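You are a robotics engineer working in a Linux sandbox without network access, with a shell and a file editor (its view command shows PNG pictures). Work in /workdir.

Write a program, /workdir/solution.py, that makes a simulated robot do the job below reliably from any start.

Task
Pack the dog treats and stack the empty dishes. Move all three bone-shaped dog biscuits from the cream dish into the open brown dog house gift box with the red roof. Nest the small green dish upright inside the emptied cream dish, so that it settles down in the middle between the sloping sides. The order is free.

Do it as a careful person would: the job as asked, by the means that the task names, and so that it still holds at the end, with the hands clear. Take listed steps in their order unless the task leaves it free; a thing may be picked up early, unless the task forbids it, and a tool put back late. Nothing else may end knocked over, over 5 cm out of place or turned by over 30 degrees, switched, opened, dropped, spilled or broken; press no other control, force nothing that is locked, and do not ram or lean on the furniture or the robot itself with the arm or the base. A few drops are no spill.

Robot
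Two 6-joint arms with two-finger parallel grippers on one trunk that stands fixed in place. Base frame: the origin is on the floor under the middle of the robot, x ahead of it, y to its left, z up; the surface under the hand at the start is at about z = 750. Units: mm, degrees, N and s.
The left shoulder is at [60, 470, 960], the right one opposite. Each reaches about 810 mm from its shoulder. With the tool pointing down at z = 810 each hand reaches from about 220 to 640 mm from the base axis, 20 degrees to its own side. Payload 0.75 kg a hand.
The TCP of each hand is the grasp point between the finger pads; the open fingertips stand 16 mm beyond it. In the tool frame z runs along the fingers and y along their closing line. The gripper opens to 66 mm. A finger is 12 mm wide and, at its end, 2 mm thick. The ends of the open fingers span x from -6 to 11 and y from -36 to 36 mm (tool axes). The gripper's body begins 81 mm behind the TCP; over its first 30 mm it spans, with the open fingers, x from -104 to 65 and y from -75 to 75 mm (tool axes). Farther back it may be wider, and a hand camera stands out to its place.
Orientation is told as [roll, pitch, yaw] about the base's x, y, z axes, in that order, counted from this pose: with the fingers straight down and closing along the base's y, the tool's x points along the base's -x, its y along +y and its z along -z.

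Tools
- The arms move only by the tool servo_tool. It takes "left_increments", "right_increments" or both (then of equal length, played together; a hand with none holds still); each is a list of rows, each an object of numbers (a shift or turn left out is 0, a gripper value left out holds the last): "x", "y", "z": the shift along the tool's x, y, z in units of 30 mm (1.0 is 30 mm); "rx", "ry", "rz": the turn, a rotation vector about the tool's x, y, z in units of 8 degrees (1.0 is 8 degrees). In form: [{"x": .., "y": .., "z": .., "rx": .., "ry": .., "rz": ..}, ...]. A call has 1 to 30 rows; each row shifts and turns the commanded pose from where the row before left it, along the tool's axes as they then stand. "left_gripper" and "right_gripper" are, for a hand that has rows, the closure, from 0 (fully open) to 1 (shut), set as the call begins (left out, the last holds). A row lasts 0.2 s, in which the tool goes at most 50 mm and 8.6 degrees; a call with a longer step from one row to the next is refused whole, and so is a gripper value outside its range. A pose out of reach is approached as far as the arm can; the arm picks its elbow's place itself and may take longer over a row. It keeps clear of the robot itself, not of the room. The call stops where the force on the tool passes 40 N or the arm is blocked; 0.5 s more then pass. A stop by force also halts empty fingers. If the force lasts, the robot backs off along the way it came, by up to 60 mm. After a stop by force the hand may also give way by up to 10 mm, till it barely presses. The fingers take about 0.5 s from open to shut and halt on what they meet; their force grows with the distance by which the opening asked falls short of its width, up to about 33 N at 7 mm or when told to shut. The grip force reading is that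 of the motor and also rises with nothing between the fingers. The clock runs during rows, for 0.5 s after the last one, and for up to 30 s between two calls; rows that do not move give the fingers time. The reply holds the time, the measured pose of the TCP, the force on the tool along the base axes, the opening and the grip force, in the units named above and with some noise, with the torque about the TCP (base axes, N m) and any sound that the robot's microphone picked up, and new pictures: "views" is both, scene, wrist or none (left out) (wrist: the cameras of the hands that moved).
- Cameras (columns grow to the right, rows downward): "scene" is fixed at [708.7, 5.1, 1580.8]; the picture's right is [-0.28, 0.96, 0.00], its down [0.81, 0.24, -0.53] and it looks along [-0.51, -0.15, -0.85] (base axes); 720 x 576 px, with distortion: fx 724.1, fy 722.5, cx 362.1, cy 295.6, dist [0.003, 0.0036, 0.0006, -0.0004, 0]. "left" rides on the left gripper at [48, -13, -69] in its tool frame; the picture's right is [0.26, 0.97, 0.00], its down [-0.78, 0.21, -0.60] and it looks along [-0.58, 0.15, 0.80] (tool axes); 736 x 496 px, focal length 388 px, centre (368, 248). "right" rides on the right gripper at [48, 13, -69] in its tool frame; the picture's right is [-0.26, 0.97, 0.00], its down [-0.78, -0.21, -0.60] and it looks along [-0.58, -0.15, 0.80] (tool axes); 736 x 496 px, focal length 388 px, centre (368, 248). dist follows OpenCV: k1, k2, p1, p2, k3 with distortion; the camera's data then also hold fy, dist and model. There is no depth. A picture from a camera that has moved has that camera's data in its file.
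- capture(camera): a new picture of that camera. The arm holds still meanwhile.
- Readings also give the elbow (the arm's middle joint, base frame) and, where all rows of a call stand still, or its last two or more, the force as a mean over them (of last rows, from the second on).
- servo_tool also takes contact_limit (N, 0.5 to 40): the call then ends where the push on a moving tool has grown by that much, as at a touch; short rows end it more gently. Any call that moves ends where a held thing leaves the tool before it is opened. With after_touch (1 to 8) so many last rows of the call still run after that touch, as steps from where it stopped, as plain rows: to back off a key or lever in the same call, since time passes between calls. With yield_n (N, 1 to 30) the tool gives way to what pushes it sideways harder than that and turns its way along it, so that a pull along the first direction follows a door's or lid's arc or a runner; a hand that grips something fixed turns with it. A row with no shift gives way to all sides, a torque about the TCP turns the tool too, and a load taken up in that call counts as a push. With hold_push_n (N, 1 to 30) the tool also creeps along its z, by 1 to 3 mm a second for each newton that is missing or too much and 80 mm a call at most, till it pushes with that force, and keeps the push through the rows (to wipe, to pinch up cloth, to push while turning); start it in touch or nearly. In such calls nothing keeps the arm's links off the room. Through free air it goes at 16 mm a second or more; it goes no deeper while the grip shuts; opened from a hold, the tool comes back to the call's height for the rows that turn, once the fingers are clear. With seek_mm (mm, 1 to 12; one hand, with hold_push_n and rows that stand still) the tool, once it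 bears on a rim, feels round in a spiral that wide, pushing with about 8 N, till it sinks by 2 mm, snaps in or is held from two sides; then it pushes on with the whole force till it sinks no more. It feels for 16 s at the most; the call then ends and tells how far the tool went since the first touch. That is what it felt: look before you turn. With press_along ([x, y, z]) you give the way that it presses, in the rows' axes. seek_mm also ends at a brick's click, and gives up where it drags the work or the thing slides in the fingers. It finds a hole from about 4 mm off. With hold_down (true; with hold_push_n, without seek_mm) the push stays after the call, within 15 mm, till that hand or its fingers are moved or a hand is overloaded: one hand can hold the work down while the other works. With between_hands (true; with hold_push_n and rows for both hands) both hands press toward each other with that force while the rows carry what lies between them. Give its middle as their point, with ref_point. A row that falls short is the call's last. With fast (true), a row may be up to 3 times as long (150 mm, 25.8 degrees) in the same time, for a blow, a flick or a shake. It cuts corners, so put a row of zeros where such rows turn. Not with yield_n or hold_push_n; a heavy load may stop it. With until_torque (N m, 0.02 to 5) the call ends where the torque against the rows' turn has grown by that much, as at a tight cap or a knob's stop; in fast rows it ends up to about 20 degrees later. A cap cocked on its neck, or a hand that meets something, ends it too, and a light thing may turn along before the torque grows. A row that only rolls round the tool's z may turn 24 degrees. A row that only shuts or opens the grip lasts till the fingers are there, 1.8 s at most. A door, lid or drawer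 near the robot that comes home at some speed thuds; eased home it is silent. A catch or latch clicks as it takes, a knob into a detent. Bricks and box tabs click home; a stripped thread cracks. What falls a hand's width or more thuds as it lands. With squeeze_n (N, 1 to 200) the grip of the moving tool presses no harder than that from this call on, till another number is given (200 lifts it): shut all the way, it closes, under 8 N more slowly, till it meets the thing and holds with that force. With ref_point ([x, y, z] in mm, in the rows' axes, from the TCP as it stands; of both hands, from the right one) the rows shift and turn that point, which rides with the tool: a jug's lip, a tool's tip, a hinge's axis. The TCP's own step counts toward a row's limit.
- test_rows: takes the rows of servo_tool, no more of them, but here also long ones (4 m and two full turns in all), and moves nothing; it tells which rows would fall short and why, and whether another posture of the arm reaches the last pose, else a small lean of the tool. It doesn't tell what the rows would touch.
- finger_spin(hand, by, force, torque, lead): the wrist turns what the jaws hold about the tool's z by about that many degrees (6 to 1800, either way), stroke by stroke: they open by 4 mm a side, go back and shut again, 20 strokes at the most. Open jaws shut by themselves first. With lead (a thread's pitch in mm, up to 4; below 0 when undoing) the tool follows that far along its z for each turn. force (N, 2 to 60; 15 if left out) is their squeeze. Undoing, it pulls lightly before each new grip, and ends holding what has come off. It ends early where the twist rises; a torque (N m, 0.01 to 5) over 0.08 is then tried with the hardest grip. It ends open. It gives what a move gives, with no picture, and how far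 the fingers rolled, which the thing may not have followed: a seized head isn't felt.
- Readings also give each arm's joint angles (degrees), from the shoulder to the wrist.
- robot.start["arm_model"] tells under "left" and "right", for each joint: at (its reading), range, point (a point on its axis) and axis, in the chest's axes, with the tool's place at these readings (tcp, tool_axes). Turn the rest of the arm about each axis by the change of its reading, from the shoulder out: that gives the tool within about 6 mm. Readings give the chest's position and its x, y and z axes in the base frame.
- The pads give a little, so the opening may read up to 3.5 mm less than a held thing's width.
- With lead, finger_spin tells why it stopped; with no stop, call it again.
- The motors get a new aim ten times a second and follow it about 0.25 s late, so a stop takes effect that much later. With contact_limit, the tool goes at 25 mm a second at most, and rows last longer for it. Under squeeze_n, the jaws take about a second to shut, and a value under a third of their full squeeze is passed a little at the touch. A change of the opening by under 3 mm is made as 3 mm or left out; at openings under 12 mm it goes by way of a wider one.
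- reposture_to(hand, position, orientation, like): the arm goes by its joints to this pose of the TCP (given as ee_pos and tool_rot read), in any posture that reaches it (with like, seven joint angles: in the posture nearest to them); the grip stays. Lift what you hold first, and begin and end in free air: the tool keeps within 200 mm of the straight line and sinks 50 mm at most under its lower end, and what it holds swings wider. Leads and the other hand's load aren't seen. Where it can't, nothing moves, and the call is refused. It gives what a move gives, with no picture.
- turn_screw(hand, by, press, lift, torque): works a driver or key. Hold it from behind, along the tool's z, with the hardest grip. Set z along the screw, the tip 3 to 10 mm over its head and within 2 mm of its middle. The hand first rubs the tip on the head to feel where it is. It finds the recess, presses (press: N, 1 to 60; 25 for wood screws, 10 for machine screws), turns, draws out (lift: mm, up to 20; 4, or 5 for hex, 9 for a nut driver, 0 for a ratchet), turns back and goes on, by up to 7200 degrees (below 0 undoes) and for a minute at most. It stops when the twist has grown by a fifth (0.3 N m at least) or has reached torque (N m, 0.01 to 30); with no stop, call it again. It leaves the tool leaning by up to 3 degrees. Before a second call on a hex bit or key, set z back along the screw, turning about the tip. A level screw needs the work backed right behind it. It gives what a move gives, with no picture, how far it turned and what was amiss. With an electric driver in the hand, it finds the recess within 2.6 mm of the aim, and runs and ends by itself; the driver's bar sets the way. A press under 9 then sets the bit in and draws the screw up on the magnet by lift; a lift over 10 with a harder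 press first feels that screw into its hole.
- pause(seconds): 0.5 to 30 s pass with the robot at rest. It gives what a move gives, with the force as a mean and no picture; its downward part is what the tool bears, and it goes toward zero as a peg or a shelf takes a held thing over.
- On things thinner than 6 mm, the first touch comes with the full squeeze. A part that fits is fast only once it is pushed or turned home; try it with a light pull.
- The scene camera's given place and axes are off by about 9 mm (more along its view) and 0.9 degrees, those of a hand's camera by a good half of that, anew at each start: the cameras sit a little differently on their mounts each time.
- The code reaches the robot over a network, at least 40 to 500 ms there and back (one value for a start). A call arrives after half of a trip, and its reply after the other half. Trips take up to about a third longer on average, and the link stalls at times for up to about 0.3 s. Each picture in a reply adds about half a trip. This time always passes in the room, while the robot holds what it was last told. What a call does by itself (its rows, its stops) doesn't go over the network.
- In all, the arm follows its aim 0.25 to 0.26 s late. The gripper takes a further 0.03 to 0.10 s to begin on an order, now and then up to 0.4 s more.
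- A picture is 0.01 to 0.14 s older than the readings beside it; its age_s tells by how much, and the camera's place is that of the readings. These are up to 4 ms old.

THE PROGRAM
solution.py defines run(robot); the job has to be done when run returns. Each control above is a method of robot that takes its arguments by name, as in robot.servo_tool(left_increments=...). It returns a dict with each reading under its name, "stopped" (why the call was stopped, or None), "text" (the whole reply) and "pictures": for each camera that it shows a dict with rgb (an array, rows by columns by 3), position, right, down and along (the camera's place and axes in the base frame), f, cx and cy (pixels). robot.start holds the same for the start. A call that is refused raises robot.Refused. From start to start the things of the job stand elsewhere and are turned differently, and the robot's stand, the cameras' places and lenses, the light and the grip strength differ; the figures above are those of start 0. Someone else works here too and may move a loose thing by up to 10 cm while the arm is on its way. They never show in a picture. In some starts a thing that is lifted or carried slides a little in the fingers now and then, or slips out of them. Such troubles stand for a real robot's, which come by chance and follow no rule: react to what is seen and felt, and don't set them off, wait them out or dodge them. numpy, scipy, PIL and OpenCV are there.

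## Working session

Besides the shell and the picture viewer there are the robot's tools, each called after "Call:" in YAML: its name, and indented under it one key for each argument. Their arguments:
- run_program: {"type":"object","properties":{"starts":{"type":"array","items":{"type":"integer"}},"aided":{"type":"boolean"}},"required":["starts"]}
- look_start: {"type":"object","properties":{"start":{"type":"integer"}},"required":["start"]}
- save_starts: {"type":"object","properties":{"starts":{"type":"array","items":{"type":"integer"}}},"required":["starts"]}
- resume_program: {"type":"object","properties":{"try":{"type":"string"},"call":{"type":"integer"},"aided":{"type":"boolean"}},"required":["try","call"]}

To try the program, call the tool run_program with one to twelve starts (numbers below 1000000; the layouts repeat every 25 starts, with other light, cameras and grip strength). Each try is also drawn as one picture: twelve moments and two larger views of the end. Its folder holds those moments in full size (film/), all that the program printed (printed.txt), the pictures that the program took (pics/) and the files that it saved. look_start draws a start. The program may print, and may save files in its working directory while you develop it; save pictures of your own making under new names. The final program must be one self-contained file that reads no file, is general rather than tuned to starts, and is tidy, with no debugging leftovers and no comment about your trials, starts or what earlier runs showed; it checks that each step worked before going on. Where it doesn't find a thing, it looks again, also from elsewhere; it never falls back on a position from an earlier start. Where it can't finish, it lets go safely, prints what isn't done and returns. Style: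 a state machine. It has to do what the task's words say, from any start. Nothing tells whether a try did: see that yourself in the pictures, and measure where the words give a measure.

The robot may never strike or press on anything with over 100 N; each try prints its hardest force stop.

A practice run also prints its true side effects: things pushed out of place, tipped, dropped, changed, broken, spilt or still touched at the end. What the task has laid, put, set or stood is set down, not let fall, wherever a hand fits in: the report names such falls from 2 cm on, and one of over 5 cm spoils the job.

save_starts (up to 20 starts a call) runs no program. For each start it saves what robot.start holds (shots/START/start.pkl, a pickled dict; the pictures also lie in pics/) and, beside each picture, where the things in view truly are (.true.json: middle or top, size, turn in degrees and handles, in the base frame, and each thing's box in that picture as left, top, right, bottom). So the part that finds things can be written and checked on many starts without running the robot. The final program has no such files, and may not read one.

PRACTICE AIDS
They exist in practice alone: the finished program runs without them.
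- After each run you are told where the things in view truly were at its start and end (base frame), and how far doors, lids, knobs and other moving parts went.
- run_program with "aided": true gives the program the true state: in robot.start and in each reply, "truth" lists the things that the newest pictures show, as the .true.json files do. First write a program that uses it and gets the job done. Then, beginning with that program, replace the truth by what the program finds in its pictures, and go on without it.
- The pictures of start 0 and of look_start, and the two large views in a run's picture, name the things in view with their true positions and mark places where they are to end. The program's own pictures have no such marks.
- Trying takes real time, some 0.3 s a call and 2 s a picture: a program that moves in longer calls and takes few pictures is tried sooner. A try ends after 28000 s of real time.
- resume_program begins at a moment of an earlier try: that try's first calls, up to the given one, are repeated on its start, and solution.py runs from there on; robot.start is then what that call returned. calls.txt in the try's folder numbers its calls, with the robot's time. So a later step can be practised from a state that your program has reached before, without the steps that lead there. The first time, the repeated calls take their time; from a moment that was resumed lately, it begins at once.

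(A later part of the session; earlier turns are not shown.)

```bash
cd /workdir && cat src/25_things.py src/45_table.py
```

```text
# ---------------------------------------------------------------------------- the things

class Fingers:
    """The outline of the finger ends, in the tool frame."""

    # z, x from, x to, y from, y to (y counted from the pad).
    SECTIONS = ((16, -0.9, 9.1, 0, 1.6), (-24, -15, 17.1, 3.7, 18.9), (-50, -27, 29, 6, 27), (-60, -27, 29, 6, 27))

    def __init__(self, opening):
        self.both = [np.array([(x, side * (opening / 2 + y), z) for z, *span in self.SECTIONS
                               for x in span[:2] for y in span[2:]]) for side in (1, -1)]

    def outline(self, view, pose):
        parts = [hull_outline(view, pose, finger[:8], 200) for finger in self.both]
        points, normals = (np.concatenate(part) for part in zip(*parts))
        end = points[:, 2] > -15
        return points[end], normals[end], np.full(end.sum(), "dark")


class Dish:
    """A round dish. Its origin is the middle of its underside; wall is (radius, height) outside."""

    REACH, SUPPORT, LEAST_OPENING = 7.0, 0.5, 0.3

    def __init__(self, name, wall, floor, colour):
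        self.name, self.wall, self.floor, self.colour = name, np.array(wall, float), floor, colour
        self.radius, self.height = self.wall[-1]
        self.corners = np.concatenate([ring(radius, z, 72) for radius, z in wall])
        self.landmarks = ring(self.radius + 12, self.height, 20)
        heights = floor + (self.height - floor) * np.array([0.08, 0.25, 0.6, 1.0])
        self.solid = np.concatenate([ring(self.radius_at(z) - 4, z, 56) for z in heights]
                                    + [ring(self.radius, self.height, 56), ring(*wall[0], 28)])

    def radius_at(self, z):
        return np.interp(z, self.wall[:, 1], self.wall[:, 0])

    def gap_to(self, points):
        z = points[..., 2]
        return gap_to_block(length(points[..., :2]) - self.radius_at(z), np.maximum(-z, z - self.height))

    def outline(self, view, pose):
        points, normals = hull_outline(view, pose, self.corners, 140)
        return points, normals, np.full(len(points), self.colour)

    def guesses(self, view, near, radius):
        """Places at which the picture has a circle as wide as the rim."""
        step = 2.0
        places = level_grid(near, radius + self.radius + 10, TABLE_Z + self.height, step)
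        pixels = view.project(places)
        shown = view.shows(pixels).astype(np.float32)
        flat = read(cv2.GaussianBlur(view.rgb, (0, 0), 0.5 * view.scale_at(near)), pixels)
        dx, dy = (cv2.Sobel(flat, cv2.CV_32F, *order) / 8 for order in ((1, 0), (0, 1)))
        weight = shown / ((dx * dx + dy * dy).sum(axis=2) + 25)
        line = np.arange(-np.ceil(self.radius / step) - 4, np.ceil(self.radius / step) + 5) * step
        x, y = np.meshgrid(line, line)
        band = np.exp(-0.5 * ((np.hypot(x, y) - self.radius + 1) / 2.0) ** 2)
        band, angle = band / band.sum(), 2 * np.arctan2(y, x)
        score = correlate((dx * dx - dy * dy).sum(axis=2) * weight, band * np.cos(angle))
        score += correlate(2 * (dx * dy).sum(axis=2) * weight, band * np.sin(angle))
        score /= np.maximum(correlate(shown, band), 0.5)
        if self.colour:
            disc = np.hypot(x, y) < self.radius
            score += correlate(read(view.colours[self.colour], pixels) * shown, disc / disc.sum()) - 0.4
        score[np.linalg.norm(places[..., :2] - near[:2], axis=2) > radius] = 0
        return [upright(*places[at][:2]) for at in peaks(score, 0.15, 8, 4)]

    def same(self, first, second):
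        return apart(first, second) < self.radius

    def looks_right(self, view, pose):
        pixels = view.project(apply(pose, ring(self.radius - 7, self.height - 2)))
        pixels = pixels[view.shows(pixels)]
        if len(pixels) < 8:
            return False
        if self.colour:
            return read(view.colours[self.colour], pixels).mean() > 0.4
        return read(view.colours["dark"] + view.colours["red"] + view.colours["green"], pixels).mean() < 0.5


class Biscuit:
    """A flat bone, long along x. Its origin is its middle."""

    KNOB, KNOB_AT, WAIST, THICKNESS = 4.7, np.array([13.9, 3.6]), 3.5, 9.0
    LENGTH, WIDTH = 2 * (KNOB_AT + KNOB)
    REACH, SUPPORT, LEAST_OPENING = 3.0, 0.68, 2.5
    name = "biscuit"

    def __init__(self):
        ways = ring(1.0, 0.0, 20)
        knobs = [np.r_[self.KNOB_AT * (x, y), 0] + self.KNOB * ways for x in (1, -1) for y in (1, -1)]
        waist = np.array([(x, y * self.WAIST, 0) for x in np.linspace(-7, 7, 7) for y in (1, -1)])
        rim, ways = np.concatenate(knobs + [waist]), np.concatenate([ways] * 4 + [unit(waist * (0, 1, 0))])
        outer = self.outside(rim + 1.2 * ways) > 1.0
        self.rim, self.ways = rim[outer], ways[outer]
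        self.corners = np.concatenate([self.rim + UP * side * self.THICKNESS / 2 for side in (1, -1)])
        self.solid = self.corners[::3]

    def outside(self, points):
        """How far points lie outside the bone's shape, seen from above."""
        quarter = np.abs(points[..., :2])
        bar = np.maximum(quarter[..., 0] - self.KNOB_AT[0], quarter[..., 1] - self.WAIST)
        return np.minimum(np.linalg.norm(quarter - self.KNOB_AT, axis=-1) - self.KNOB, bar)

    def gap_to(self, points):
        half = np.array([self.LENGTH, self.WIDTH, self.THICKNESS]) / 2
        return gap_to_block(*np.moveaxis(abs(points) - half, -1, 0))

    def outline(self, view, pose):
        eye = apply(inverse(pose), place(view.pose))
        points, ways = self.corners, np.concatenate([self.ways] * 2)
        faces, sight = unit(points * UP), eye - points
        edge = ((faces * sight).sum(axis=1) > 0) != ((ways * sight).sum(axis=1) > 0)
        passing = points + 0.5 * (ways + faces) + unit(sight) * np.linspace(-14, 14, 15)[:, None, None]
        edge &= ~((abs(passing[..., 2]) < self.THICKNESS / 2) & (self.outside(passing) < 0)).any(axis=0)
        points, ways, faces = points[edge], ways[edge], faces[edge]
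        normals = across(view, pose, points, np.cross(UP, ways))
        outward = view.project(apply(pose, points + ways + faces)) - view.project(apply(pose, points))
        normals *= np.sign((normals * outward).sum(axis=1, keepdims=True))
        return points, normals, np.full(len(points), "biscuit")

    def guesses(self, view, near, radius):
        """Places and turns at which a bar of the right colour and size lies clear of others."""
        places = level_grid(near, radius + 30, TABLE_Z + 9, 1.5)
        pixels = view.project(places)
        match = read(view.colours["biscuit"], pixels) * view.shows(pixels)
        grid = level_grid((0, 0), 27, 0.0, 1.5)
        yaws, scores = np.arange(0, 180, 12.0), []
        for yaw in yaws:
            distance = self.outside(grid @ turn(z=yaw))
            body, halo = distance < 0, (distance > 2.5) & (distance < 6.5)
            scores.append(correlate(match, body / body.sum() - 1.1 * halo / halo.sum()))
        best, score = np.argmax(scores, axis=0), np.max(scores, axis=0)
        return [upright(*places[at], yaws[best[at]]) for at in peaks(score, 0.33, 7, 10)]

    def width_along(self, held):
        """How far apart the biscuit keeps the fingers."""
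        return self.LENGTH if abs(held[1, 0]) > 0.7 else 2 * self.WAIST

    def nearest_twin(self, pose, like):
        """Of the pose and the same turned end for end, the one nearer to another."""
        return pose if axes(pose)[:, 0] @ axes(like)[:, 0] > 0 else pose @ frame(rotation=turn(z=180))

    def same(self, first, second):
        return self.outside(apply(inverse(first), place(second))) < 2.0

    def looks_right(self, view, pose):
        spine = np.linspace(-15, 15, 11)[:, None] * (1, 0, 0)
        return read(view.colours["biscuit"], view.project(apply(pose, spine))).mean() > 0.6


class Box:
    """The dog house. Its origin is on the table under the ridge, which runs along x.

    The half of the roof over -y is folded back over the other half and leaves the opening.
    """

    HALF_WIDTH, HALF_DEPTH, EAVES, RIDGE, TOP = 37.5, 32.0, 54.0, 86.5, 112.0
    FACES = ((0, 1, 2, 3, 4), (5, 6, 7, 8, 9), (0, 5, 9, 4), (1, 6, 7, 2), (0, 1, 6, 5),
             (10, 11, 12, 13), (14, 15, 16, 17))
    KRAFT, RED = 1, 2
    REACH, SUPPORT = 7.0, 0.6
    name = "box"

    def __init__(self):
        depth = self.HALF_DEPTH
        gable = ((-depth, 0), (depth, 0), (depth, self.EAVES), (0, self.RIDGE), (-depth, self.EAVES))
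        corners = [(x, y, z) for x in (-self.HALF_WIDTH, self.HALF_WIDTH) for y, z in gable]
        for y, z in ((38.7, 49.5), (49.5, 111.7)):
            corners += [(-43.4, 0, 88.3), (43.4, 0, 88.3), (43.4, y, z), (-43.4, y, z)]
        self.corners = np.array(corners)
        self.landmarks = 1.12 * self.corners
        pairs = sorted({tuple(sorted((face[k], face[k - 1]))) for face in self.FACES for k in range(len(face))})
        first, second = np.repeat(np.array(pairs).T, 14, axis=1)
        part = np.tile((np.arange(14) + 0.5) / 14, len(pairs))[:, None]
        self.tangents = self.corners[second] - self.corners[first]
        self.points = self.corners[first] + part * self.tangents
        self.kinds = np.where(first < 10, self.KRAFT, self.RED)
        inner = [self.corners[list(face)].mean(axis=0) * (1 - share) + self.corners[corner] * share
                 for face in self.FACES for corner in face for share in (0.25, 0.5, 0.75)]
        self.solid = np.concatenate([self.points, self.corners, inner])

    def hits(self, view, pose, pixels):
        """The kind of face that each pixel shows (0 for none), and how far off it is."""
        eye, rays = apply(inverse(pose), place(view.pose)), view.rays(pixels) @ axes(pose)
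        kind, nearest = np.zeros(len(rays), int), np.full(len(rays), 1e6)
        for face in self.FACES:
            corners = self.corners[list(face)]
            normal = np.cross(corners[1] - corners[0], corners[2] - corners[0])
            distance = (corners[0] - eye) @ normal / (rays @ normal + 1e-9)
            inward = np.cross(normal, np.roll(corners, -1, axis=0) - corners)
            within = (eye + rays * distance[:, None]) @ inward.T >= (corners * inward).sum(axis=1)
            hit = within.all(axis=1) & (distance > 0) & (distance < nearest)
            kind[hit], nearest[hit] = self.KRAFT if face[0] < 10 else self.RED, distance[hit]
        return kind, nearest

    def outline(self, view, pose):
        places = apply(pose, self.points)
        pixels, normals = view.project(places), across(view, pose, self.points, unit(self.tangents))
        (left, left_off), (right, right_off), (far_left, _), (far_right, _) = (
            self.hits(view, pose, pixels + normals * step) for step in (0.3, -0.3, 3.0, -3.0))
        edge = (left != right) & (far_left == left) & (far_right == right)
        edge &= np.maximum(left, right) == self.kinds
        edge &= np.minimum(left_off, right_off) > np.linalg.norm(places - place(view.pose), axis=1) - 2.5
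        normals = normals * np.where(left > right, -1, 1)[:, None]
        return self.points[edge], normals[edge], np.where(self.kinds[edge] == self.RED, "red", "warm")

    def guesses(self, view, near, radius):
        """Around each large red patch, the places and turns that best explain the colours."""
        places = level_grid(near, radius + 70, TABLE_Z + 95, 3.0)
        pixels = view.project(places)
        red = read(view.colours["red"], pixels) * view.shows(pixels) > 0.5
        _, _, sizes, middles = cv2.connectedComponentsWithStats(red.astype(np.uint8))
        votes = {kind: ((2 * view.colours[name] - 1) * view.free).astype(np.float32)
                 for kind, name in ((self.KRAFT, "kraft"), (self.RED, "red"))}
        shifts = level_grid((0, 0), 54, 0.0, 6.0).reshape(-1, 3)
        ranked = []
        for patch in 1 + np.argsort(-sizes[1:, 4])[:2]:
            if sizes[patch, 4] < 80:
                break
            middle = places[int(middles[patch, 1]), int(middles[patch, 0])]
            grid = level_grid((0, 0), 100, 0.0, 6.0).reshape(-1, 3)[:, :2] * view.scale_at(middle)
            grid += view.project(middle - 40 * UP)
            for yaw in range(0, 360, 12):
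                pose = upright(*middle[:2], yaw=yaw)
                kind, distance = self.hits(view, pose, grid)
                surface = place(view.pose) + view.rays(grid) * distance[:, None]
                score = sum(read(votes[each], view.project(surface[kind == each] + shifts[:, None])).sum(axis=1)
                            for each in votes if (kind == each).any()) + np.zeros(len(shifts))
                ranked.append((score.max(), shifted(pose, shifts[score.argmax()])))
        ranked.sort(key=lambda entry: -entry[0])
        return [pose for score, pose in ranked[:4] if score > 30]

    def same(self, first, second):
        return apart(first, second) < 2 * self.HALF_DEPTH

    def looks_right(self, view, pose):
        return tilt_of(pose) < 12


BOX, BISCUIT = Box(), Biscuit()
CREAM = Dish("cream dish", ((44, 0), (49, 4.5), (55.5, 17), (60.3, 31), (60.3, 32)), floor=6.5, colour="")
GREEN = Dish("green dish", ((27, 0), (33.5, 5.5), (39.5, 13), (43, 21), (44.5, 28), (44.5, 29)), floor=6.0,
             colour="green")


# ---------------------------------------------------------------------------- what is where

WORK_MIDDLE, WORK_RADIUS = np.array([450.0, -40.0, TABLE_Z]), 430.0


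class Table:
    """The poses of the things as last seen, and what the fixed camera adds to them."""

    def __init__(self, robot):
        self.robot = robot
        self.things, self.biscuits = {}, []
        self.dismissed = []
        self.cast = colour_cast(robot.start["pictures"]["scene"])
        self.shift, self.aligned = np.zeros(3), False

    def obstacles(self, *left_out):
        solids = [apply(pose, shape.solid) for shape, pose in self.things.items() if shape not in left_out]
        return np.concatenate([STAND] + solids)

    def dish_under(self, pose, dishes=(GREEN, CREAM)):
        inside = (dish for dish in dishes if dish in self.things and apart(self.things[dish], pose) < dish.radius - 6)
        return next(inside, None)

    def floor_under(self, pose, dishes=(GREEN, CREAM)):
        dish = self.dish_under(pose, dishes)
        return place(self.things[dish])[2] + dish.floor if dish else TABLE_Z

    def dishes_apart(self, green):
        return apart(green, self.things[CREAM]) if CREAM in self.things else np.inf

    def may_lean(self, shape, pose):
        """Whether this is the green dish, at a place where it would rest on the cream dish's side."""
        return shape is GREEN and 10 < self.dishes_apart(pose) < GREEN.radius + CREAM.radius - 5

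    def standing(self, view, dish, seen):
        """The pose of a dish that is seen there and stands level on what is under it."""
        pose = upright(*(apply(seen, dish.height * UP) - dish.height * UP))
        return view.slid_to(pose, self.floor_under(pose, [CREAM] if dish is GREEN else []))

    def free_spot(self, near, radius):
        """The nearest place on the table at which a thing of that radius is clear of the others."""
        spots = frame(level_grid(place(near), 140, TABLE_Z, 10).reshape(-1, 3))
        others = np.array([*self.things.values(), *frame(STAND)])
        gap = apart(spots[:, None], others).min(axis=1) - radius - CREAM.radius
        return spots[np.argmin(apart(spots, near) + 20 * excess(10, gap))]

    # -- the fixed camera

    def scene(self, reply=None):
        picture = (reply or self.robot.capture(camera="scene"))["pictures"]["scene"]
        return View(picture, shifted(camera_pose(picture), self.shift), self.cast)

    def align(self, view, shape):
        """Shift the fixed camera so that it agrees with what a hand has just seen of a thing."""
        found = find(view, shape, place(self.things[shape]), 45, (15, 15, 12, 0.5, 0.5, 15))
        if found and found[0].support > 0.8 and found[0].shown > 0.8:
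            correction = place(self.things[shape]) - place(found[0].pose)
            self.shift, self.aligned = self.shift + correction, True
            view.pose = shifted(view.pose, correction)

    def watch(self, view, shapes):
        """Take over from the fixed camera the things that are new or that have been moved."""
        height_doubt, limit = (3, 20) if self.aligned else (12, 45)
        for shape in shapes:
            found = find(view, shape, WORK_MIDDLE, WORK_RADIUS, (15, 15, height_doubt, 0.5, 0.5, 15))
            seen = next((each for each in found if not self.is_dismissed(shape, each.pose)), None)
            known = self.things.get(shape)
            if seen and (known is None or seen.support > 0.75 and differs(shape, known, seen.pose, limit)):
                self.things[shape] = upright(*place(seen.pose)[:2], yaw=yaw_of(seen.pose))

    def survey(self):
        view = self.scene()
        self.watch(view, (BOX, CREAM, GREEN))
        found = self.find_biscuits(view, WORK_MIDDLE, WORK_RADIUS)
        self.biscuits = [pose for pose in found if not self.is_dismissed(BISCUIT, pose)]

    def is_dismissed(self, shape, pose):
        """Whether a hand has looked for such a thing at that place in vain."""
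        return any(other is shape and apart(pose, at) < 15 for other, at in self.dismissed)

    # -- biscuits

    def find_biscuits(self, view, near, radius, height_doubt=1.0):
        """The biscuits outside the box that a picture shows, lying flat, aslant or on edge."""
        if BOX in self.things:
            view.hide(apply(self.things[BOX], BOX.corners), border=2)
        sightings = []
        for guess in BISCUIT.guesses(view, near, radius):
            guess = view.slid_to(guess, self.floor_under(guess) + BISCUIT.THICKNESS / 2)
            best = fit(view, BISCUIT, guess, (5, 5, height_doubt, 0.3, 0.3, 15), BISCUIT.REACH)
            if best.support < 0.85:
                for other in (guess, guess @ frame((0, 0, 4), turn(x=90))):
                    loose = fit(view, BISCUIT, shifted(other, 3 * UP), (5, 5, 5, 12, 12, 15), BISCUIT.REACH)
                    best = max(best, loose._replace(support=loose.support - 0.1), key=merit)
            sightings.append(best)
        return [each.pose for each in distinct(view, BISCUIT, sightings)]

    def forget_biscuits(self, around, radius):
        self.biscuits = [pose for pose in self.biscuits if apart(pose, around) > radius]

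    def update_biscuits(self, view, around, radius):
        """Replace the known biscuits around a pose by those that the picture shows there."""
        found = self.find_biscuits(view, place(around), radius)
        self.forget_biscuits(around, radius)
        self.biscuits = found + [pose for pose in self.biscuits if all(apart(pose, other) > 14 for other in found)]
        return found


def differs(shape, first, second, limit):
    return apart(first, second) > limit or shape is BOX and length(turn_between(first, second)) > 0.7 * limit
```

```bash
cd /workdir && cat src/40_plan.py; cat dev/debug_tail.py; cat dev/show.py; sed -n 188,240p runs/010_start0/log.txt | cut -c1-170
```

```text
# ---------------------------------------------------------------------------- planning

# The hand in the tool frame. Fingers: z, x from, x to, y from, y to (y counted from the pad).
FINGER = np.array([(-73, -27, 29, 6, 27), (-50, -27, 29, 6, 27), (-36, -22, 21, 4.8, 23),
                   (-24, -15, 17, 3.7, 19), (16, -2, 10, 0, 2)], float)
# Rail, body and camera: x from, x to, half width in y, z from, z to.
BLOCKS = ((-32, 32, 75, -112, -72), (-104, 65, 75, -200, -81), (34, 66, 32, -81, -55))
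PAD_X, TIP_Z = 4.0, 16.0
# How the fingers lean, and how far they reach down, on the green dish's wall.
PINCH_LEAN, PINCH_DEPTH = 19.0, 18.0
# The front edge of the robot's own stand.
STAND = np.array([(x, y, 835.0) for x in (110, 155) for y in range(-600, 601, 30)])
# The hand and a biscuit travel this high over the table.
TRAVEL_HEIGHT = BOX.TOP + 20
# Above this cost a plan is not carried out.
TOO_COSTLY = 150.0

Plan = namedtuple("Plan", "cost pose opening")


def gap_to_hand(tools, opening, points, body_margin=0.0):
    """For each tool pose, the distance from the hand to the nearest of the points."""
    x, y, z = np.moveaxis(apply(inverse(tools), points), -1, 0)
    y, pad = abs(y), np.reshape(opening, (-1, 1)) / 2
    left, right, inner, outer = (np.interp(z, FINGER[:, 0], each) for each in FINGER.T[1:])
    gap = gap_to_block(0.95 * np.maximum(left - x, x - right), np.maximum(pad + inner - y, 0.92 * (y - pad - outer)),
                       np.maximum(z - TIP_Z, FINGER[0, 0] - z))
    for left, right, half, back, front in BLOCKS:
        body = gap_to_block(np.maximum(left - x, x - right), y - half, np.maximum(back - z, z - front))
        gap = np.minimum(gap, body - body_margin)
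    return gap.min(axis=-1)


def gap_to_load(tools, load, points):
    if load is None:
        return np.full(len(tools), np.inf)
    return load.shape.gap_to(apply(inverse(tools @ load.pose), points)).min(axis=-1)


def clearance(arm, tools, opening, points, body_margin=0.0):
    return np.minimum(gap_to_hand(tools, opening, points, body_margin), gap_to_load(tools, arm.load, points))


def lowest(tools, load=None, opening=FULLY_OPEN):
    """The height over the table of the lowest point of hand and load; with no opening, without the fingers."""
    corners = [np.array([(x, side * half, z) for *xs, half, _, z in BLOCKS for x in xs for side in (1, -1)])]
    corners += [] if opening is None else Fingers(opening).both
    corners += [apply(load.pose, load.shape.solid[::5])] if load else []
    return apply(tools, np.concatenate(corners))[..., 2].min(axis=-1) - TABLE_Z


def nearby(points, pose, radius):
    return np.concatenate([points[apart(frame(points), pose) < radius], STAND[:1]])


def search(cost, starts, widths, rounds, size=64):
    """The cheapest parameters found by drawing ever more narrowly around each start."""
    random, best = np.random.default_rng(0), (np.inf, None)
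    for middle in np.array(starts, float):
        spread = np.array(widths, float)
        for _ in range(rounds):
            tries = np.vstack([middle, middle + spread * random.standard_normal((size, len(middle)))])
            costs = cost(tries)
            best = min(best, (costs.min(), tries[costs.argmin()]), key=lambda entry: entry[0])
            elite = tries[np.argsort(costs)[:size // 7]]
            middle, spread = elite.mean(axis=0), 0.6 * elite.std(axis=0) + 0.4 * spread
    return best


def plan_pick(arm, biscuit, obstacles):
    """A grip on a biscuit, by its ends or else by its waist, with the fingertips just off what it lies on."""
    obstacles, spine = nearby(obstacles, biscuit, 260), axes(biscuit)[:, 0]
    plans = []
    for closing, width, dislike in ((spine, BISCUIT.LENGTH, 0), (unit(np.cross(UP, spine)), 2 * BISCUIT.WAIST + 2, 25)):
        down = unit(closing * closing[2] - UP)
        for way in (closing, -closing):
            square = frame(place(biscuit), np.stack([np.cross(way, down), way, down], 1))

            def poses(tries):
                lean, x, y, _ = tries.T
                depth = (3.3 - 5 * abs(np.sin(np.radians(lean)))) / np.cos(np.radians(np.clip(lean, -60, 60)))
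                return square @ frame(rotation=turn(y=lean)) @ frame(np.stack([x - PAD_X, y, depth - TIP_Z], 1))

            def cost(tries):
                tools, (lean, x, y, slack) = poses(tries), tries.T
                gap = np.min([gap_to_hand(backed(tools, back), width + slack, obstacles, 14) for back in (0, 12)], 0)
                return (dislike + arm.strain(tools) + arm.strain(backed(tools, 50))
                        + 0.03 * arm.wrist_travel(tools, arm.pose) + 0.04 * lean ** 2 + 3 * x ** 2 + 0.2 * y ** 2
                        + excess(4, gap) ** 2 + 30 * excess(0.5, gap) + 5 * excess(30, lowest(tools, opening=None))
                        + 0.1 * slack + 2 * excess(6, slack / 2 - abs(y)) ** 2)

            if not plans or min(plan.cost for plan in plans) > dislike:
                least, found = search(cost, [(0, 0, 0, 12)], (14, 0.7, 1, 2), 8, 42)
                plans.append(Plan(least, poses(found[None])[0], width + found[3]))
    return min(plans, key=lambda plan: plan.cost)


def plan_release(arm, box, held, width, obstacles):
    """The lowest pose in the box's opening from which a held biscuit drops clear of the walls."""
    load, opening = Load(BISCUIT, held), width + 7
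    obstacles, rims = nearby(obstacles, box, 260)[::2], apply(box, BOX.solid[BOX.solid[:, 2] > 30])
    grip = frame(-place(held))
    spin = -bearing(DOWN @ axes(held)[:, 0])
    way = apply(inverse(box), arm.linkage.shoulder)
    lean = np.degrees(np.arcsin(np.clip((length(way[:2]) - arm.STRETCH + 20) / 200, 0, 0.85)))
    lean = lean * unit(np.cross(UP, way))[:2]

    def poses(tries):
        rotation = turn(tries[:, 3], tries[:, 4]) @ turn(z=tries[:, 5]) @ DOWN
        return box @ frame(tries[:, :3], rotation) @ grip

    def cost(tries):
        tools = poses(tries)
        gap = np.min([np.minimum(gap_to_hand(backed(tools, back), opening, rims, 8),
                                 gap_to_load(backed(tools, back), load, rims) - 0.5) for back in (0, 14, 30)], axis=0)
        x, y, z = np.moveaxis(apply(inverse(box) @ tools @ held, BISCUIT.solid), -1, 0)
        under_roof = np.maximum(-y, 0.7 * (BOX.RIDGE - y - z))
        inside = np.minimum(np.minimum(BOX.HALF_WIDTH - abs(x), y + BOX.HALF_DEPTH), under_roof).min(axis=-1)
        return (0.5 * tries[:, 2] + 0.1 * length(tries[:, 3:5]) + arm.strain(tools) + arm.strain(backed(tools, 60))
                + 14 * excess(5.5, gap) + 8 * excess(7, inside) + 5 * excess(34, z.min(axis=-1))
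                + 3 * excess(15, gap_to_hand(tools, opening, obstacles))
                + 3 * excess(40, lowest(tools, opening=None)) + 0.015 * arm.wrist_travel(tools, arm.pose))

    starts = [(0, -15, 85, *lean, spin + flip) for flip in (0, 180)]
    least, found = search(cost, starts, (5, 5, 18, 12, 12, 8), 16)
    return Plan(least, poses(found[None])[0], opening)


def plan_pinch(arm, dish, nest, opening, obstacles):
    """The easiest grip on the green dish's wall, and the pose in which that grip holds it in the nest."""
    step = 8.0
    side, spin = np.meshgrid(np.arange(0, 360, step), (-90, 90))
    rims = frame((GREEN.radius - 0.8, 0, GREEN.height), turn(y=PINCH_LEAN) @ turn(z=spin.ravel()) @ DOWN)
    grips = frame(rotation=turn(z=side.ravel())) @ rims @ frame((-PAD_X, 0, PINCH_DEPTH - TIP_Z))
    less_in_view = spin * arm.side > 0
    dish = dish @ frame(rotation=turn(z=-yaw_of(dish)))

    def costs_at(pose, opening=4):
        tools, near = pose @ grips, nearby(obstacles, pose, 260)
        gap = np.min([gap_to_hand(backed(tools, back), opening, near, 30) for back in (0, 25, 50)], axis=0)
        costs = (arm.strain(tools) + arm.strain(backed(tools, 60)) + 1.5 * excess(5, gap) + 6 * excess(-15, gap)
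                 + 0.1 * abs(arm.linkage.joints(tools)[:, 3]) + 5 * excess(3, lowest(tools, opening=opening)))
        return costs.reshape(side.shape)

    way = shifted(line_between(dish, nest, 6)[1:-1], CREAM.height * UP)
    stations = [costs_at(dish, opening), *map(costs_at, way), costs_at(nest)]

    def totals(steps):
        """The cost of each grip if the dish is turned by so many steps on the way."""
        first, *between, last = (np.roll(costs, -round(steps * k / 5), axis=1) for k, costs in enumerate(stations))
        return (first + last + 0.5 * np.max(between, axis=0) + 0.6 * abs(steps) + 15 * less_in_view).ravel()

    steps = min(range(-12, 13), key=lambda steps: totals(steps).min())
    grip = grips[totals(steps).argmin()]
    return Plan(totals(steps).min(), dish @ grip, opening), nest @ frame(rotation=turn(z=step * steps)) @ grip


def plan_look(arm, points, like, obstacles):
    """A pose at travelling height, turned about like another, whose camera has the points in free view."""
    middle, view = points.mean(axis=0), arm.view()
    lean, spin = np.reshape(np.meshgrid(np.arange(0, 56, 5.0), np.arange(0, 360, 20.0)), (2, -1))
    rotations = turn(z=bearing(middle - arm.linkage.shoulder)) @ turn(y=-lean) @ turn(z=spin) @ DOWN
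    rotations = np.concatenate([rotations, axes(like)[None]])
    pixels = np.array([(u, v) for u in range(130, 611, 80) for v in (95, 130, 170)], float)
    sights = view.rays(pixels) @ axes(arm.pose)
    offsets = np.concatenate([place(arm.mount) + distance * sights for distance in (210, 260, 330)])
    tools = (frame(middle, rotations)[:, None] @ frame(-offsets)).reshape(-1, 4, 4)
    costs = (arm.strain(tools) + 0.25 * length(turn_between(like, tools)) + 0.15 * length(place(tools) - middle)
             + 3 * excess(TRAVEL_HEIGHT, lowest(tools, arm.load)))
    tools, costs = (each[np.argsort(costs)[:1200]] for each in (tools, costs))
    eyes = place(tools @ arm.mount)
    slant = np.degrees(np.arccos(unit(eyes - middle)[:, 2]))
    shown = view.shows(view.project(apply(arm.pose @ inverse(tools), points)))
    costs += 150 * (1 - shown.mean(axis=1)) + 0.6 * excess(slant, 25) + 3 * excess(STAND[:, 0].max() + 40, eyes[:, 0])
    costs += 3 * excess(30, clearance(arm, tools, FULLY_OPEN, obstacles[::4]))
    return arm.within_reach(tools[costs.argmin()])


def plan_way(arm, goal, obstacles):
    """A way up, across and down that keeps the travelling height and stays clear of the obstacles."""
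    for height in TRAVEL_HEIGHT + np.arange(0, 160, 20):
        first, second = (arm.within_reach(shifted(pose, excess(height, lowest(pose, arm.load)) * UP))
                         for pose in (arm.pose, goal))
        over = arm.joint_way(first, second)
        if lowest(over, arm.load).min() > TRAVEL_HEIGHT - 8 and clearance(arm, over, FULLY_OPEN, obstacles).min() > 15:
            break
    return np.concatenate([line_between(arm.pose, first), over, line_between(second, goal)])


def plan_low_way(arm, start, goal, obstacles):
    """The straight way for a held thing, bent sideways as far as is needed to pass the obstacles."""
    held = line_between(start @ arm.load.pose, goal @ arm.load.pose, 40)
    aside = np.sin(np.linspace(0, np.pi, 40))[:, None] * unit(np.cross(UP, place(held[-1]) - place(held[0])))
    bends = np.arange(-140, 141, 20)
    ways = [shifted(held, bend * aside) @ inverse(arm.load.pose) for bend in bends]
    costs = [np.mean(arm.strain(way) + excess(20, clearance(arm, way, arm.opening, obstacles, 5)) ** 2)
             for way in ways]
    return ways[np.argmin(costs + 0.1 * abs(bends))]


# ---- development logging
import pickle, time, traceback
np.set_printoptions(precision=1, suppress=True, linewidth=200)
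LOG = []; TXT = []; CALLS = [0]; CUR = {}
_print = print
def say(*a): TXT.append(' '.join(str(x) for x in a))
def print(*a):
    say('!!', *a); _print(f'[{CALLS[0]}]', *[str(x)[:110] for x in a])
class Spy:
    def __init__(s, r): s.r = r; s.start = r.start; s.Refused = r.Refused; s.last = {}
    def __getattr__(s, n):
        def call(**k):
            o = getattr(s.r, n)(**k); CALLS[0] += 1
            t = o['text'].lower()
            if o['stopped'] or 'sound' in t or 'thud' in t: say('   TEXT', o['stopped'], [l for l in o['text'].split('\n') if 'sound' in l.lower() or 'thud' in l])
            if o.get('truth'):
                now = {}
                for t in o['truth']:
                    if t['name'] in ('dog biscuit', 'dog house gift box', 'bead dish', 'treat dish'): now.setdefault(t['name'][:9], []).append((*t['centre'], t.get('yaw'), t.get('tilt')))
                new = {k: v for k, v in now.items() if s.last.get(k) != v}; s.last.update(now)
                if new: say('   truth', new)
            return o
        return call
def _state(name):
    f = getattr(Job, name)
    def g(s): say('##', name); return f(s)
    setattr(Job, name, g)
for _n in 'survey search reach_biscuit take_biscuit find_box reach_box release_biscuit check_dishes reach_dish take_dish carry_dish centre_dish set_dish recover put_down'.split():
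    if hasattr(Job, _n): _state(_n)
_follow = Arm.follow
def follow(s, way, speed, **k):
    q0 = s.linkage.joints(s.reading)
    try: _follow(s, way, speed, **k)
    finally:
        q = s.linkage.joints(s.reading)
        say(f'[{CALLS[0]}] t={s.reply["time_s"]:.0f} {s.hand[0]} to', place(way[-1]), 'err', place(s.pose) - place(way[-1]), 'rot', length(turn_between(s.pose, way[-1])).round(1), 'q', q.round(), 'F', np.array(s.reply[s.hand + '_wrist_force']).round(), 'op', s.opening, s.reply[s.hand + '_grasp_force'])
        LOG.append(dict(kind='move', call=CALLS[0], hand=s.hand, way=s.linkage.joints(s.as_read(way)), q0=q0, q=q, aim=s.linkage.joints(s.aim), stopped=s.reply['stopped'], load=s.load and s.load.shape is GREEN, err=place(s.pose) - place(way[-1]), F=s.reply[s.hand + '_wrist_force'], speed=speed))
Arm.follow = follow
_view = View.__init__
def vinit(s, picture, pose, cast):
    _view(s, picture, pose, cast); s.key = (int(np.asarray(picture['rgb'])[::7, ::7].astype(np.int64).sum())); s.cast = cast; s.call = CALLS[0]; s.scene = picture['rgb'].shape[0] > 520
View.__init__ = vinit
_fit = fit
NAMES = {BOX: 'BOX', CREAM: 'CREAM', GREEN: 'GREEN', BISCUIT: 'BISCUIT'}
FREE = {}
def fit(view, shape, guess, spread, reach):
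    r = _fit(view, shape, guess, spread, reach)
    if shape in NAMES:
        free = None if view.scene else FREE.setdefault((view.key, int(view.free.sum())), np.packbits(view.free))
        LOG.append(dict(kind='fit', key=view.key, call=view.call, scene=view.scene, cast=view.cast, view=view.pose.copy(), name=NAMES[shape], guess=guess, pose=r.pose, support=r.support, shown=r.shown, spread=spread, reach=reach, free=free, tool=CUR['job'].hand.pose if 'job' in CUR else None))
    return r
def _tell(tag, shape, r, guess=None):
    say(f'      {tag} {NAMES[shape]} {place(r.pose)}', '' if guess is None else f'd {place(r.pose) - place(guess)}', f'yaw {yaw_of(r.pose):.1f} tilt {tilt_of(r.pose):.1f} sup {r.support:.2f} shown {r.shown:.2f}')
_distinct = distinct
def distinct(view, shape, sightings):
    k = _distinct(view, shape, sightings)
    if not view.scene or shape is BISCUIT:
        for r in k: _tell('scene' if view.scene else 'found', shape, r)
        if not k and sightings: _tell('NONE; best', shape, max(sightings, key=merit))
    return k
_again = find_again
def find_again(view, shape, expected, spread, shifts):
    n = len(LOG); p = _again(view, shape, expected, spread, shifts)
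    b = max((Sighting(l['pose'], l['support'], l['shown']) for l in LOG[n:]), key=merit)
    _tell(('again' if p is not None else 'AGAIN FAILED') + f' x{len(LOG) - n}', shape, b, expected); return p
_level = Arm.level_by
def level_by(s, seen):
    r = _level(s, seen); say('      level: skew', Rotation.from_matrix(s.skew).as_rotvec(degrees=True), 'rise', round(s.rise, 1), '->', place(r)); return r
Arm.level_by = level_by
_ml = Hand.measure_load
def ml(s):
    r = _ml(s); say('      load', r, place(s.load.pose), 'z', axes(s.load.pose)[:, 2] * 57.3, f'depth {s.pinch_depth():.1f}' if s.load.shape is GREEN else ''); return r
Hand.measure_load = ml
_ci = Hand.close_in
def ci(s, thing, rel, *so):
    say(f'   plan cost {s.plan.cost:.0f} at', place(s.plan.pose), 'lean', round(180 - tilt_of(s.plan.pose)), 'opening', round(s.plan.opening), 'standoffs', np.array(so)); return _ci(s, thing, rel, *so)
Hand.close_in = ci
_watch = Table.watch
def watch(s, view, shapes):
    before = dict(s.things); _watch(s, view, shapes)
    for k, p in s.things.items():
        if before.get(k) is not p: say('      watch', NAMES[k], place(p), f'{yaw_of(p):.0f}', 'was', place(before[k]) if k in before else None)
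Table.watch = watch
def dump():
    pickle.dump(LOG, open('log.pkl', 'wb')); open('log.txt', 'w').write('\n'.join(TXT) + '\n')
def run(robot):
    t0 = time.time()
    try:
        CUR['job'] = Job(Spy(robot)); CUR['job'].run()
    except Exception:
        say(traceback.format_exc()); _print(traceback.format_exc()[-900:])
    _print('calls', CALLS[0], 'real s', round(time.time() - t0), 'cpu s', round(time.process_time()))
    dump()
"""python3 -m dev.show RUN cols scale call[s|w] ... : pictures with the best logged fits"""
from dev.lib import *
import os
SH=dict(BOX=BOX,CREAM=CREAM,GREEN=GREEN,BISCUIT=BISCUIT)
def pics(run):
    out={}
    for f in sorted(glob.glob(f'{run}/pics/*.png')):
        out[int(cv2.imread(f)[::7,::7].astype(np.int64).sum())]=f
    return out
def view_of(l,f):
    v=View(load(f),l['view'],l['cast'])
    if l['free'] is not None: v.free=np.unpackbits(l['free'])[:v.free.size].reshape(v.free.shape)
    return v
if __name__=='__main__':
    run=glob.glob(f'runs/{sys.argv[1]}*')[0];L=[l for l in pickle.load(open(run+'/log.pkl','rb')) if l['kind']=='fit'];P=pics(run);ims=[];labs=[]
    for a in sys.argv[4:]:
        sc=a.endswith('s');n=int(a.rstrip('s'));ls=[l for l in L if l['call']==n and l['scene']==sc]
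        if not ls: print('none',a);continue
        f=P[ls[0]['key']];im=cv2.imread(f)
        for name in SH:
            k=sorted([l for l in ls if l['name']==name],key=lambda l:-l['support'])[:3 if name=='BISCUIT' else 1]
            for l in k: overlay(im,view_of(l,f),SH[name],l['pose'],(0,255,0) if l['support']>.6 else (255,0,255))
        ims.append(im);labs.append(f'{a} {os.path.basename(f)}')
    mont(ims,int(sys.argv[2]),float(sys.argv[3]),labels=labs)
[68] t=197 r to [ 336.4 -135.8  774.9] err [-1.1 -1.4 -0.4] rot 0.5 q [ 41.  33. 105.  31.  44. -16.] F [-8. -8.  6.] op 24.0 0.2
   truth {'bead dish': [(311.0, -104.0, 764.0, -140.0, 0)]}
   truth {'bead dish': [(313.0, -104.0, 782.0, -141.0, 7)]}
[70] t=201 r to [ 336.2 -134.9  800.4] err [ 1.5 -0.5 -1.7] rot 0.4 q [ 41.  30. 104.  29.  47. -14.] F [  2.   1. -11.] op 4.0 32.8
      again x4 GREEN [ 313.3 -102.7  767.5] d [ 3.8 -1.4 -5.8] yaw 0.9 tilt 4.4 sup 0.73 shown 0.32
      load True [ 1.6 26.7 43.8] z [ -0.   24.8 -51.7] depth 15.5
## carry_dish
## centre_dish
   truth {'bead dish': [(295.0, 10.0, 802.0, -173.0, 3)]}
[71] t=205 r to [297.7 -28.7 818.9] err [ 0.6 -1.8 -2.7] rot 0.8 q [ 56.  29. 102.  29.  30.  31.] F [ -7. -10.   4.] op 4.0 33.1
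      again x4 GREEN [295.4  12.4 788.1] d [0.1 0.4 0.3] yaw -33.4 tilt 2.7 sup 0.85 shown 0.32
      load True [ 1.5 27.1 43.6] z [  0.5  26.4 -50.8] depth 17.0
      AGAIN FAILED x1 CREAM [300.1  14.  751.6] d [ 5.6 -0.2  1.6] yaw -0.3 tilt 0.1 sup 1.00 shown 0.16
!! Setback: the cream dish is no longer where it was
## recover
## put_down
   truth {'bead dish': [(308.0, -104.0, 806.0, -141.0, 1)]}
[72] t=209 r to [ 334.3 -137.2  817.2] err [-0.5 -0.  -0. ] rot 0.5 q [ 38.  28. 106.  37.  50. -21.] F [-11.  -7.   2.] op 4.0 32.9
   truth {'bead dish': [(311.0, -102.0, 775.0, -141.0, 1)]}
[73] t=211 r to [ 334.1 -137.3  784.7] err [1.9 1.5 2.1] rot 0.3 q [ 38.  32. 106.  39.  46. -24.] F [ 2. -0.  6.] op 4.0 33.4
   truth {'bead dish': [(310.0, -102.0, 765.0, -141.0, 1)]}
[74] t=212 r to [ 334.1 -137.3  774.7] err [1.9 1.7 1.4] rot 0.4 q [ 38.  33. 106.  40.  45. -26.] F [2. 0. 6.] op 4.0 33.1
   truth {'bead dish': [(310.0, -102.0, 765.0, -141.0, 0)]}
[76] t=216 r to [ 347.6 -152.8  816. ] err [-0.9  0.1 -1. ] rot 0.4 q [ 35.  28. 106.  37.  51. -24.] F [ -1.   2. -10.] op 12.0 0.1
## survey
[77] t=221 r to [ 340. -450. 1060.] err [-4.2  1.8  1.2] rot 0.8 q [  4. -17. 108.   0.  87.   4.] F [13.  2.  6.] op 12.0 0.1
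## check_dishes
[80] t=232 r to [ 369.8  -93.9 1007.3] err [ 1.1 -0.4 -2.8] rot 0.8 q [  51.   26.   65.   -1.   89. -154.] F [ -9. -12.  -4.] op 12.0 0.1
      found CREAM [296.   12.5 756.3]  yaw 1.9 tilt 1.4 sup 1.00 shown 1.00
## reach_dish
[81] t=235 r to [ 360.  -136.3 1031.5] err [-0.3  2.3 -1.2] rot 0.2 q [  43.    7.   89.   13.   68. -135.] F [13. 12.  4.] op 12.0 0.1
      found GREEN [ 309.5 -102.   755. ]  yaw -6.4 tilt 2.0 sup 0.98 shown 1.00
   plan cost 37 at [ 334.5 -134.3  777.1] lean 19 opening 24 standoffs [45]
[83] t=245 r to [ 342.7 -146.5  819.7] err [0.8 1.4 2.3] rot 0.3 q [ 40.  26. 105.  25.  48. -11.] F [3. 1. 6.] op 24.0 0.1
      again x1 GREEN [308.6 -99.8 750.4] d [1.5 1.1 0.4] yaw -0.4 tilt 2.6 sup 0.98 shown 0.44
## take_dish
[84] t=247 r to [ 338.8 -137.7  785.8] err [0.4 0.6 1.6] rot 0.4 q [ 40.  31. 105.  31.  44. -16.] F [ 2. -0.  6.] op 24.0 0.0
[85] t=248 r to [ 336.5 -134.3  775.5] err [-0.1 -1.4 -0.5] rot 0.1 q [ 41.  32. 105.  32.  43. -17.] F [-6. -6.  6.] op 24.0 0.0
   truth {'bead dish': [(311.0, -102.0, 764.0, -142.0, 0)]}
   truth {'bead dish': [(311.0, -102.0, 783.0, -143.0, 6)]}
[87] t=252 r to [ 336.2 -134.   800.2] err [-0.4 -0.5 -1.6] rot 0.3 q [ 41.  29. 105.  30.  46. -14.] F [  2.   3. -11.] op 3.8 32.7
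      again x4 GREEN [ 311.  -100.3  766.6] d [ 3.1 -0.4 -7. ] yaw -1.2 tilt 3.0 sup 0.78 shown 0.32
      load True [ 1.6 27.4 45.4] z [ -0.4  23.8 -52.1] depth 13.7
## carry_dish
## centre_dish
   truth {'bead dish': [(295.0, 8.0, 803.0, -174.0, 3)]}
[88] t=256 r to [297.3 -29.5 820.9] err [ 1.  -3.  -3.4] rot 0.9 q [ 56.  29. 102.  27.  31.  33.] F [ -6. -12.   4.] op 3.8 33.0
      again x4 GREEN [295.4  10.9 787.4] d [0.4 0.1 0.4] yaw -33.0 tilt 2.6 sup 0.82 shown 0.34
      load True [ 1.3 27.7 45. ] z [ -0.2  25.4 -51.3] depth 15.3
      AGAIN FAILED x1 CREAM [300.   13.9 751. ] d [ 5.8 -0.3  1. ] yaw -0.0 tilt 0.0 sup 1.00 shown 0.16
!! Setback: the cream dish is no longer where it was
## recover
## put_down
```

```bash
cd /workdir && python3 -m dev.show 010_start0 2 1.0 53 53s 88 123 && sed -n 150,190p runs/010_start0/log.txt | cut -c1-170 | grep -A8 centre_dish; grep -n -A14 "## centre_dish" runs/010_start3/log.txt | cut -c1-170
```

```text
## centre_dish
   truth {'bead dish': [(301.0, 12.0, 802.0, -179.0, 2)]}
[53] t=152 r to [303.  -25.5 818.4] err [ 3.2 -2.5 -3.2] rot 0.9 q [ 55.  30. 100.  29.  31.  30.] F [ -8. -13.   3.] op 3.0 33.4
      again x1 GREEN [301.   13.7 788.5] d [-0.2 -0.7  1.1] yaw -40.7 tilt 2.2 sup 0.93 shown 0.31
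      load True [ 3.7 26.8 41.8] z [ -0.   25.9 -51.1] depth 18.2
      AGAIN FAILED x1 CREAM [300.5  13.9 751.3] d [ 2.6 -3.2  1.3] yaw 0.7 tilt 0.0 sup 1.00 shown 0.16
!! Setback: the cream dish is no longer where it was
## recover
## put_down
158:## centre_dish
159-   truth {'bead dish': [(404.0, 2.0, 800.0, 135.0, 1)]}
160-[55] t=158 r to [360.4  16.2 815.9] err [-0.3 -1.2 -3.4] rot 0.4 q [ 65.  49.  62. -22.  64.  -4.] F [ -9. -20.   2.] op 3.0 33.4
161-      again x4 GREEN [401.5  -0.6 785.9] d [ 2.5 -0.6 -1.9] yaw 41.5 tilt 1.2 sup 0.61 shown 0.64
162-      load True [  6.2 -30.   41.5] z [  0.7 -21.  -53.3] depth 16.3
163-      AGAIN FAILED x1 CREAM [395.4   2.9 750.6] d [-4.   1.5  0.6] yaw -0.4 tilt 0.3 sup 1.00 shown 0.18
164-!! Setback: the cream dish is no longer where it was
165-## recover
166-## put_down
167-   truth {'bead dish': [(396.0, -120.0, 802.0, 96.0, 2)]}
168-[56] t=163 r to [370.3 -83.9 818.6] err [-1.7 -0.3 -4.5] rot 0.6 q [ 58.  42.  75. -18.  70.  27.] F [10. 16. -6.] op 3.0 32.4
169-   truth {'bead dish': [(399.0, -120.0, 774.0, 96.0, 1)]}
170-[57] t=164 r to [370.5 -83.8 786.1] err [ 0.6 -0.3  0.7] rot 0.4 q [ 58.  45.  76. -19.  67.  28.] F [-1. -2.  4.] op 3.0 32.4
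171-   truth {'bead dish': [(399.0, -119.0, 765.0, 96.0, 1)]}
172-[58] t=166 r to [370.5 -83.8 776.1] err [0.5 0.1 1.4] rot 0.3 q [ 58.  46.  76. -19.  65.  28.] F [-2. -3.  6.] op 3.0 32.8
--
200:## centre_dish
201-   truth {'bead dish': [(406.0, 1.0, 803.0, 104.0, 1)]}
202-[71] t=199 r to [360.2  10.6 817.7] err [ 1.1 -1.2 -1.6] rot 0.6 q [ 64.  47.  66. -20.  61.  -4.] F [ -8. -20.   2.] op 2.2 32.8
203-      again x4 GREEN [403.   -1.3 788.3] d [ 1.4  0.  -0.8] yaw 6.2 tilt 0.2 sup 0.66 shown 0.61
204-      load True [  2.2 -30.   41.5] z [ -0.8 -20.9 -53.3] depth 16.2
205-      again x4 CREAM [395.8   3.  750.1] d [-5.   2.9  0.1] yaw -0.3 tilt 0.1 sup 1.00 shown 0.19
206-   truth {'bead dish': [(398.0, 5.0, 804.0, 104.0, 1)]}
207-[72] t=200 r to [354.1  13.7 818.8] err [-0.6 -0.2 -1.1] rot 0.6 q [ 65.  47.  65. -20.  62.  -5.] F [ -8. -18.   2.] op 2.2 33.2
208-      again x4 GREEN [395.    3.  789.9] d [-0.1  0.1  0.2] yaw 7.3 tilt 0.5 sup 0.70 shown 0.61
209-      load True [  2.2 -29.9  41.4] z [ -0.7 -21.  -53.3] depth 16.4
210-      again x1 CREAM [395.2   2.3 751.1] d [-0.6 -0.6  1.1] yaw -0.5 tilt 0.1 sup 1.00 shown 0.20
211-## set_dish
212-   truth {'bead dish': [(399.0, 6.0, 779.0, 104.0, 1)]}
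213-[73] t=202 r to [354.2  13.3 792.5] err [-0.1  1.  -0.1] rot 0.4 q [ 65.  49.  66. -20.  59.  -3.] F [2. 4. 5.] op 2.2 33.0
214-   truth {'bead dish': [(399.0, 6.0, 772.0, 105.0, 1)]}
```

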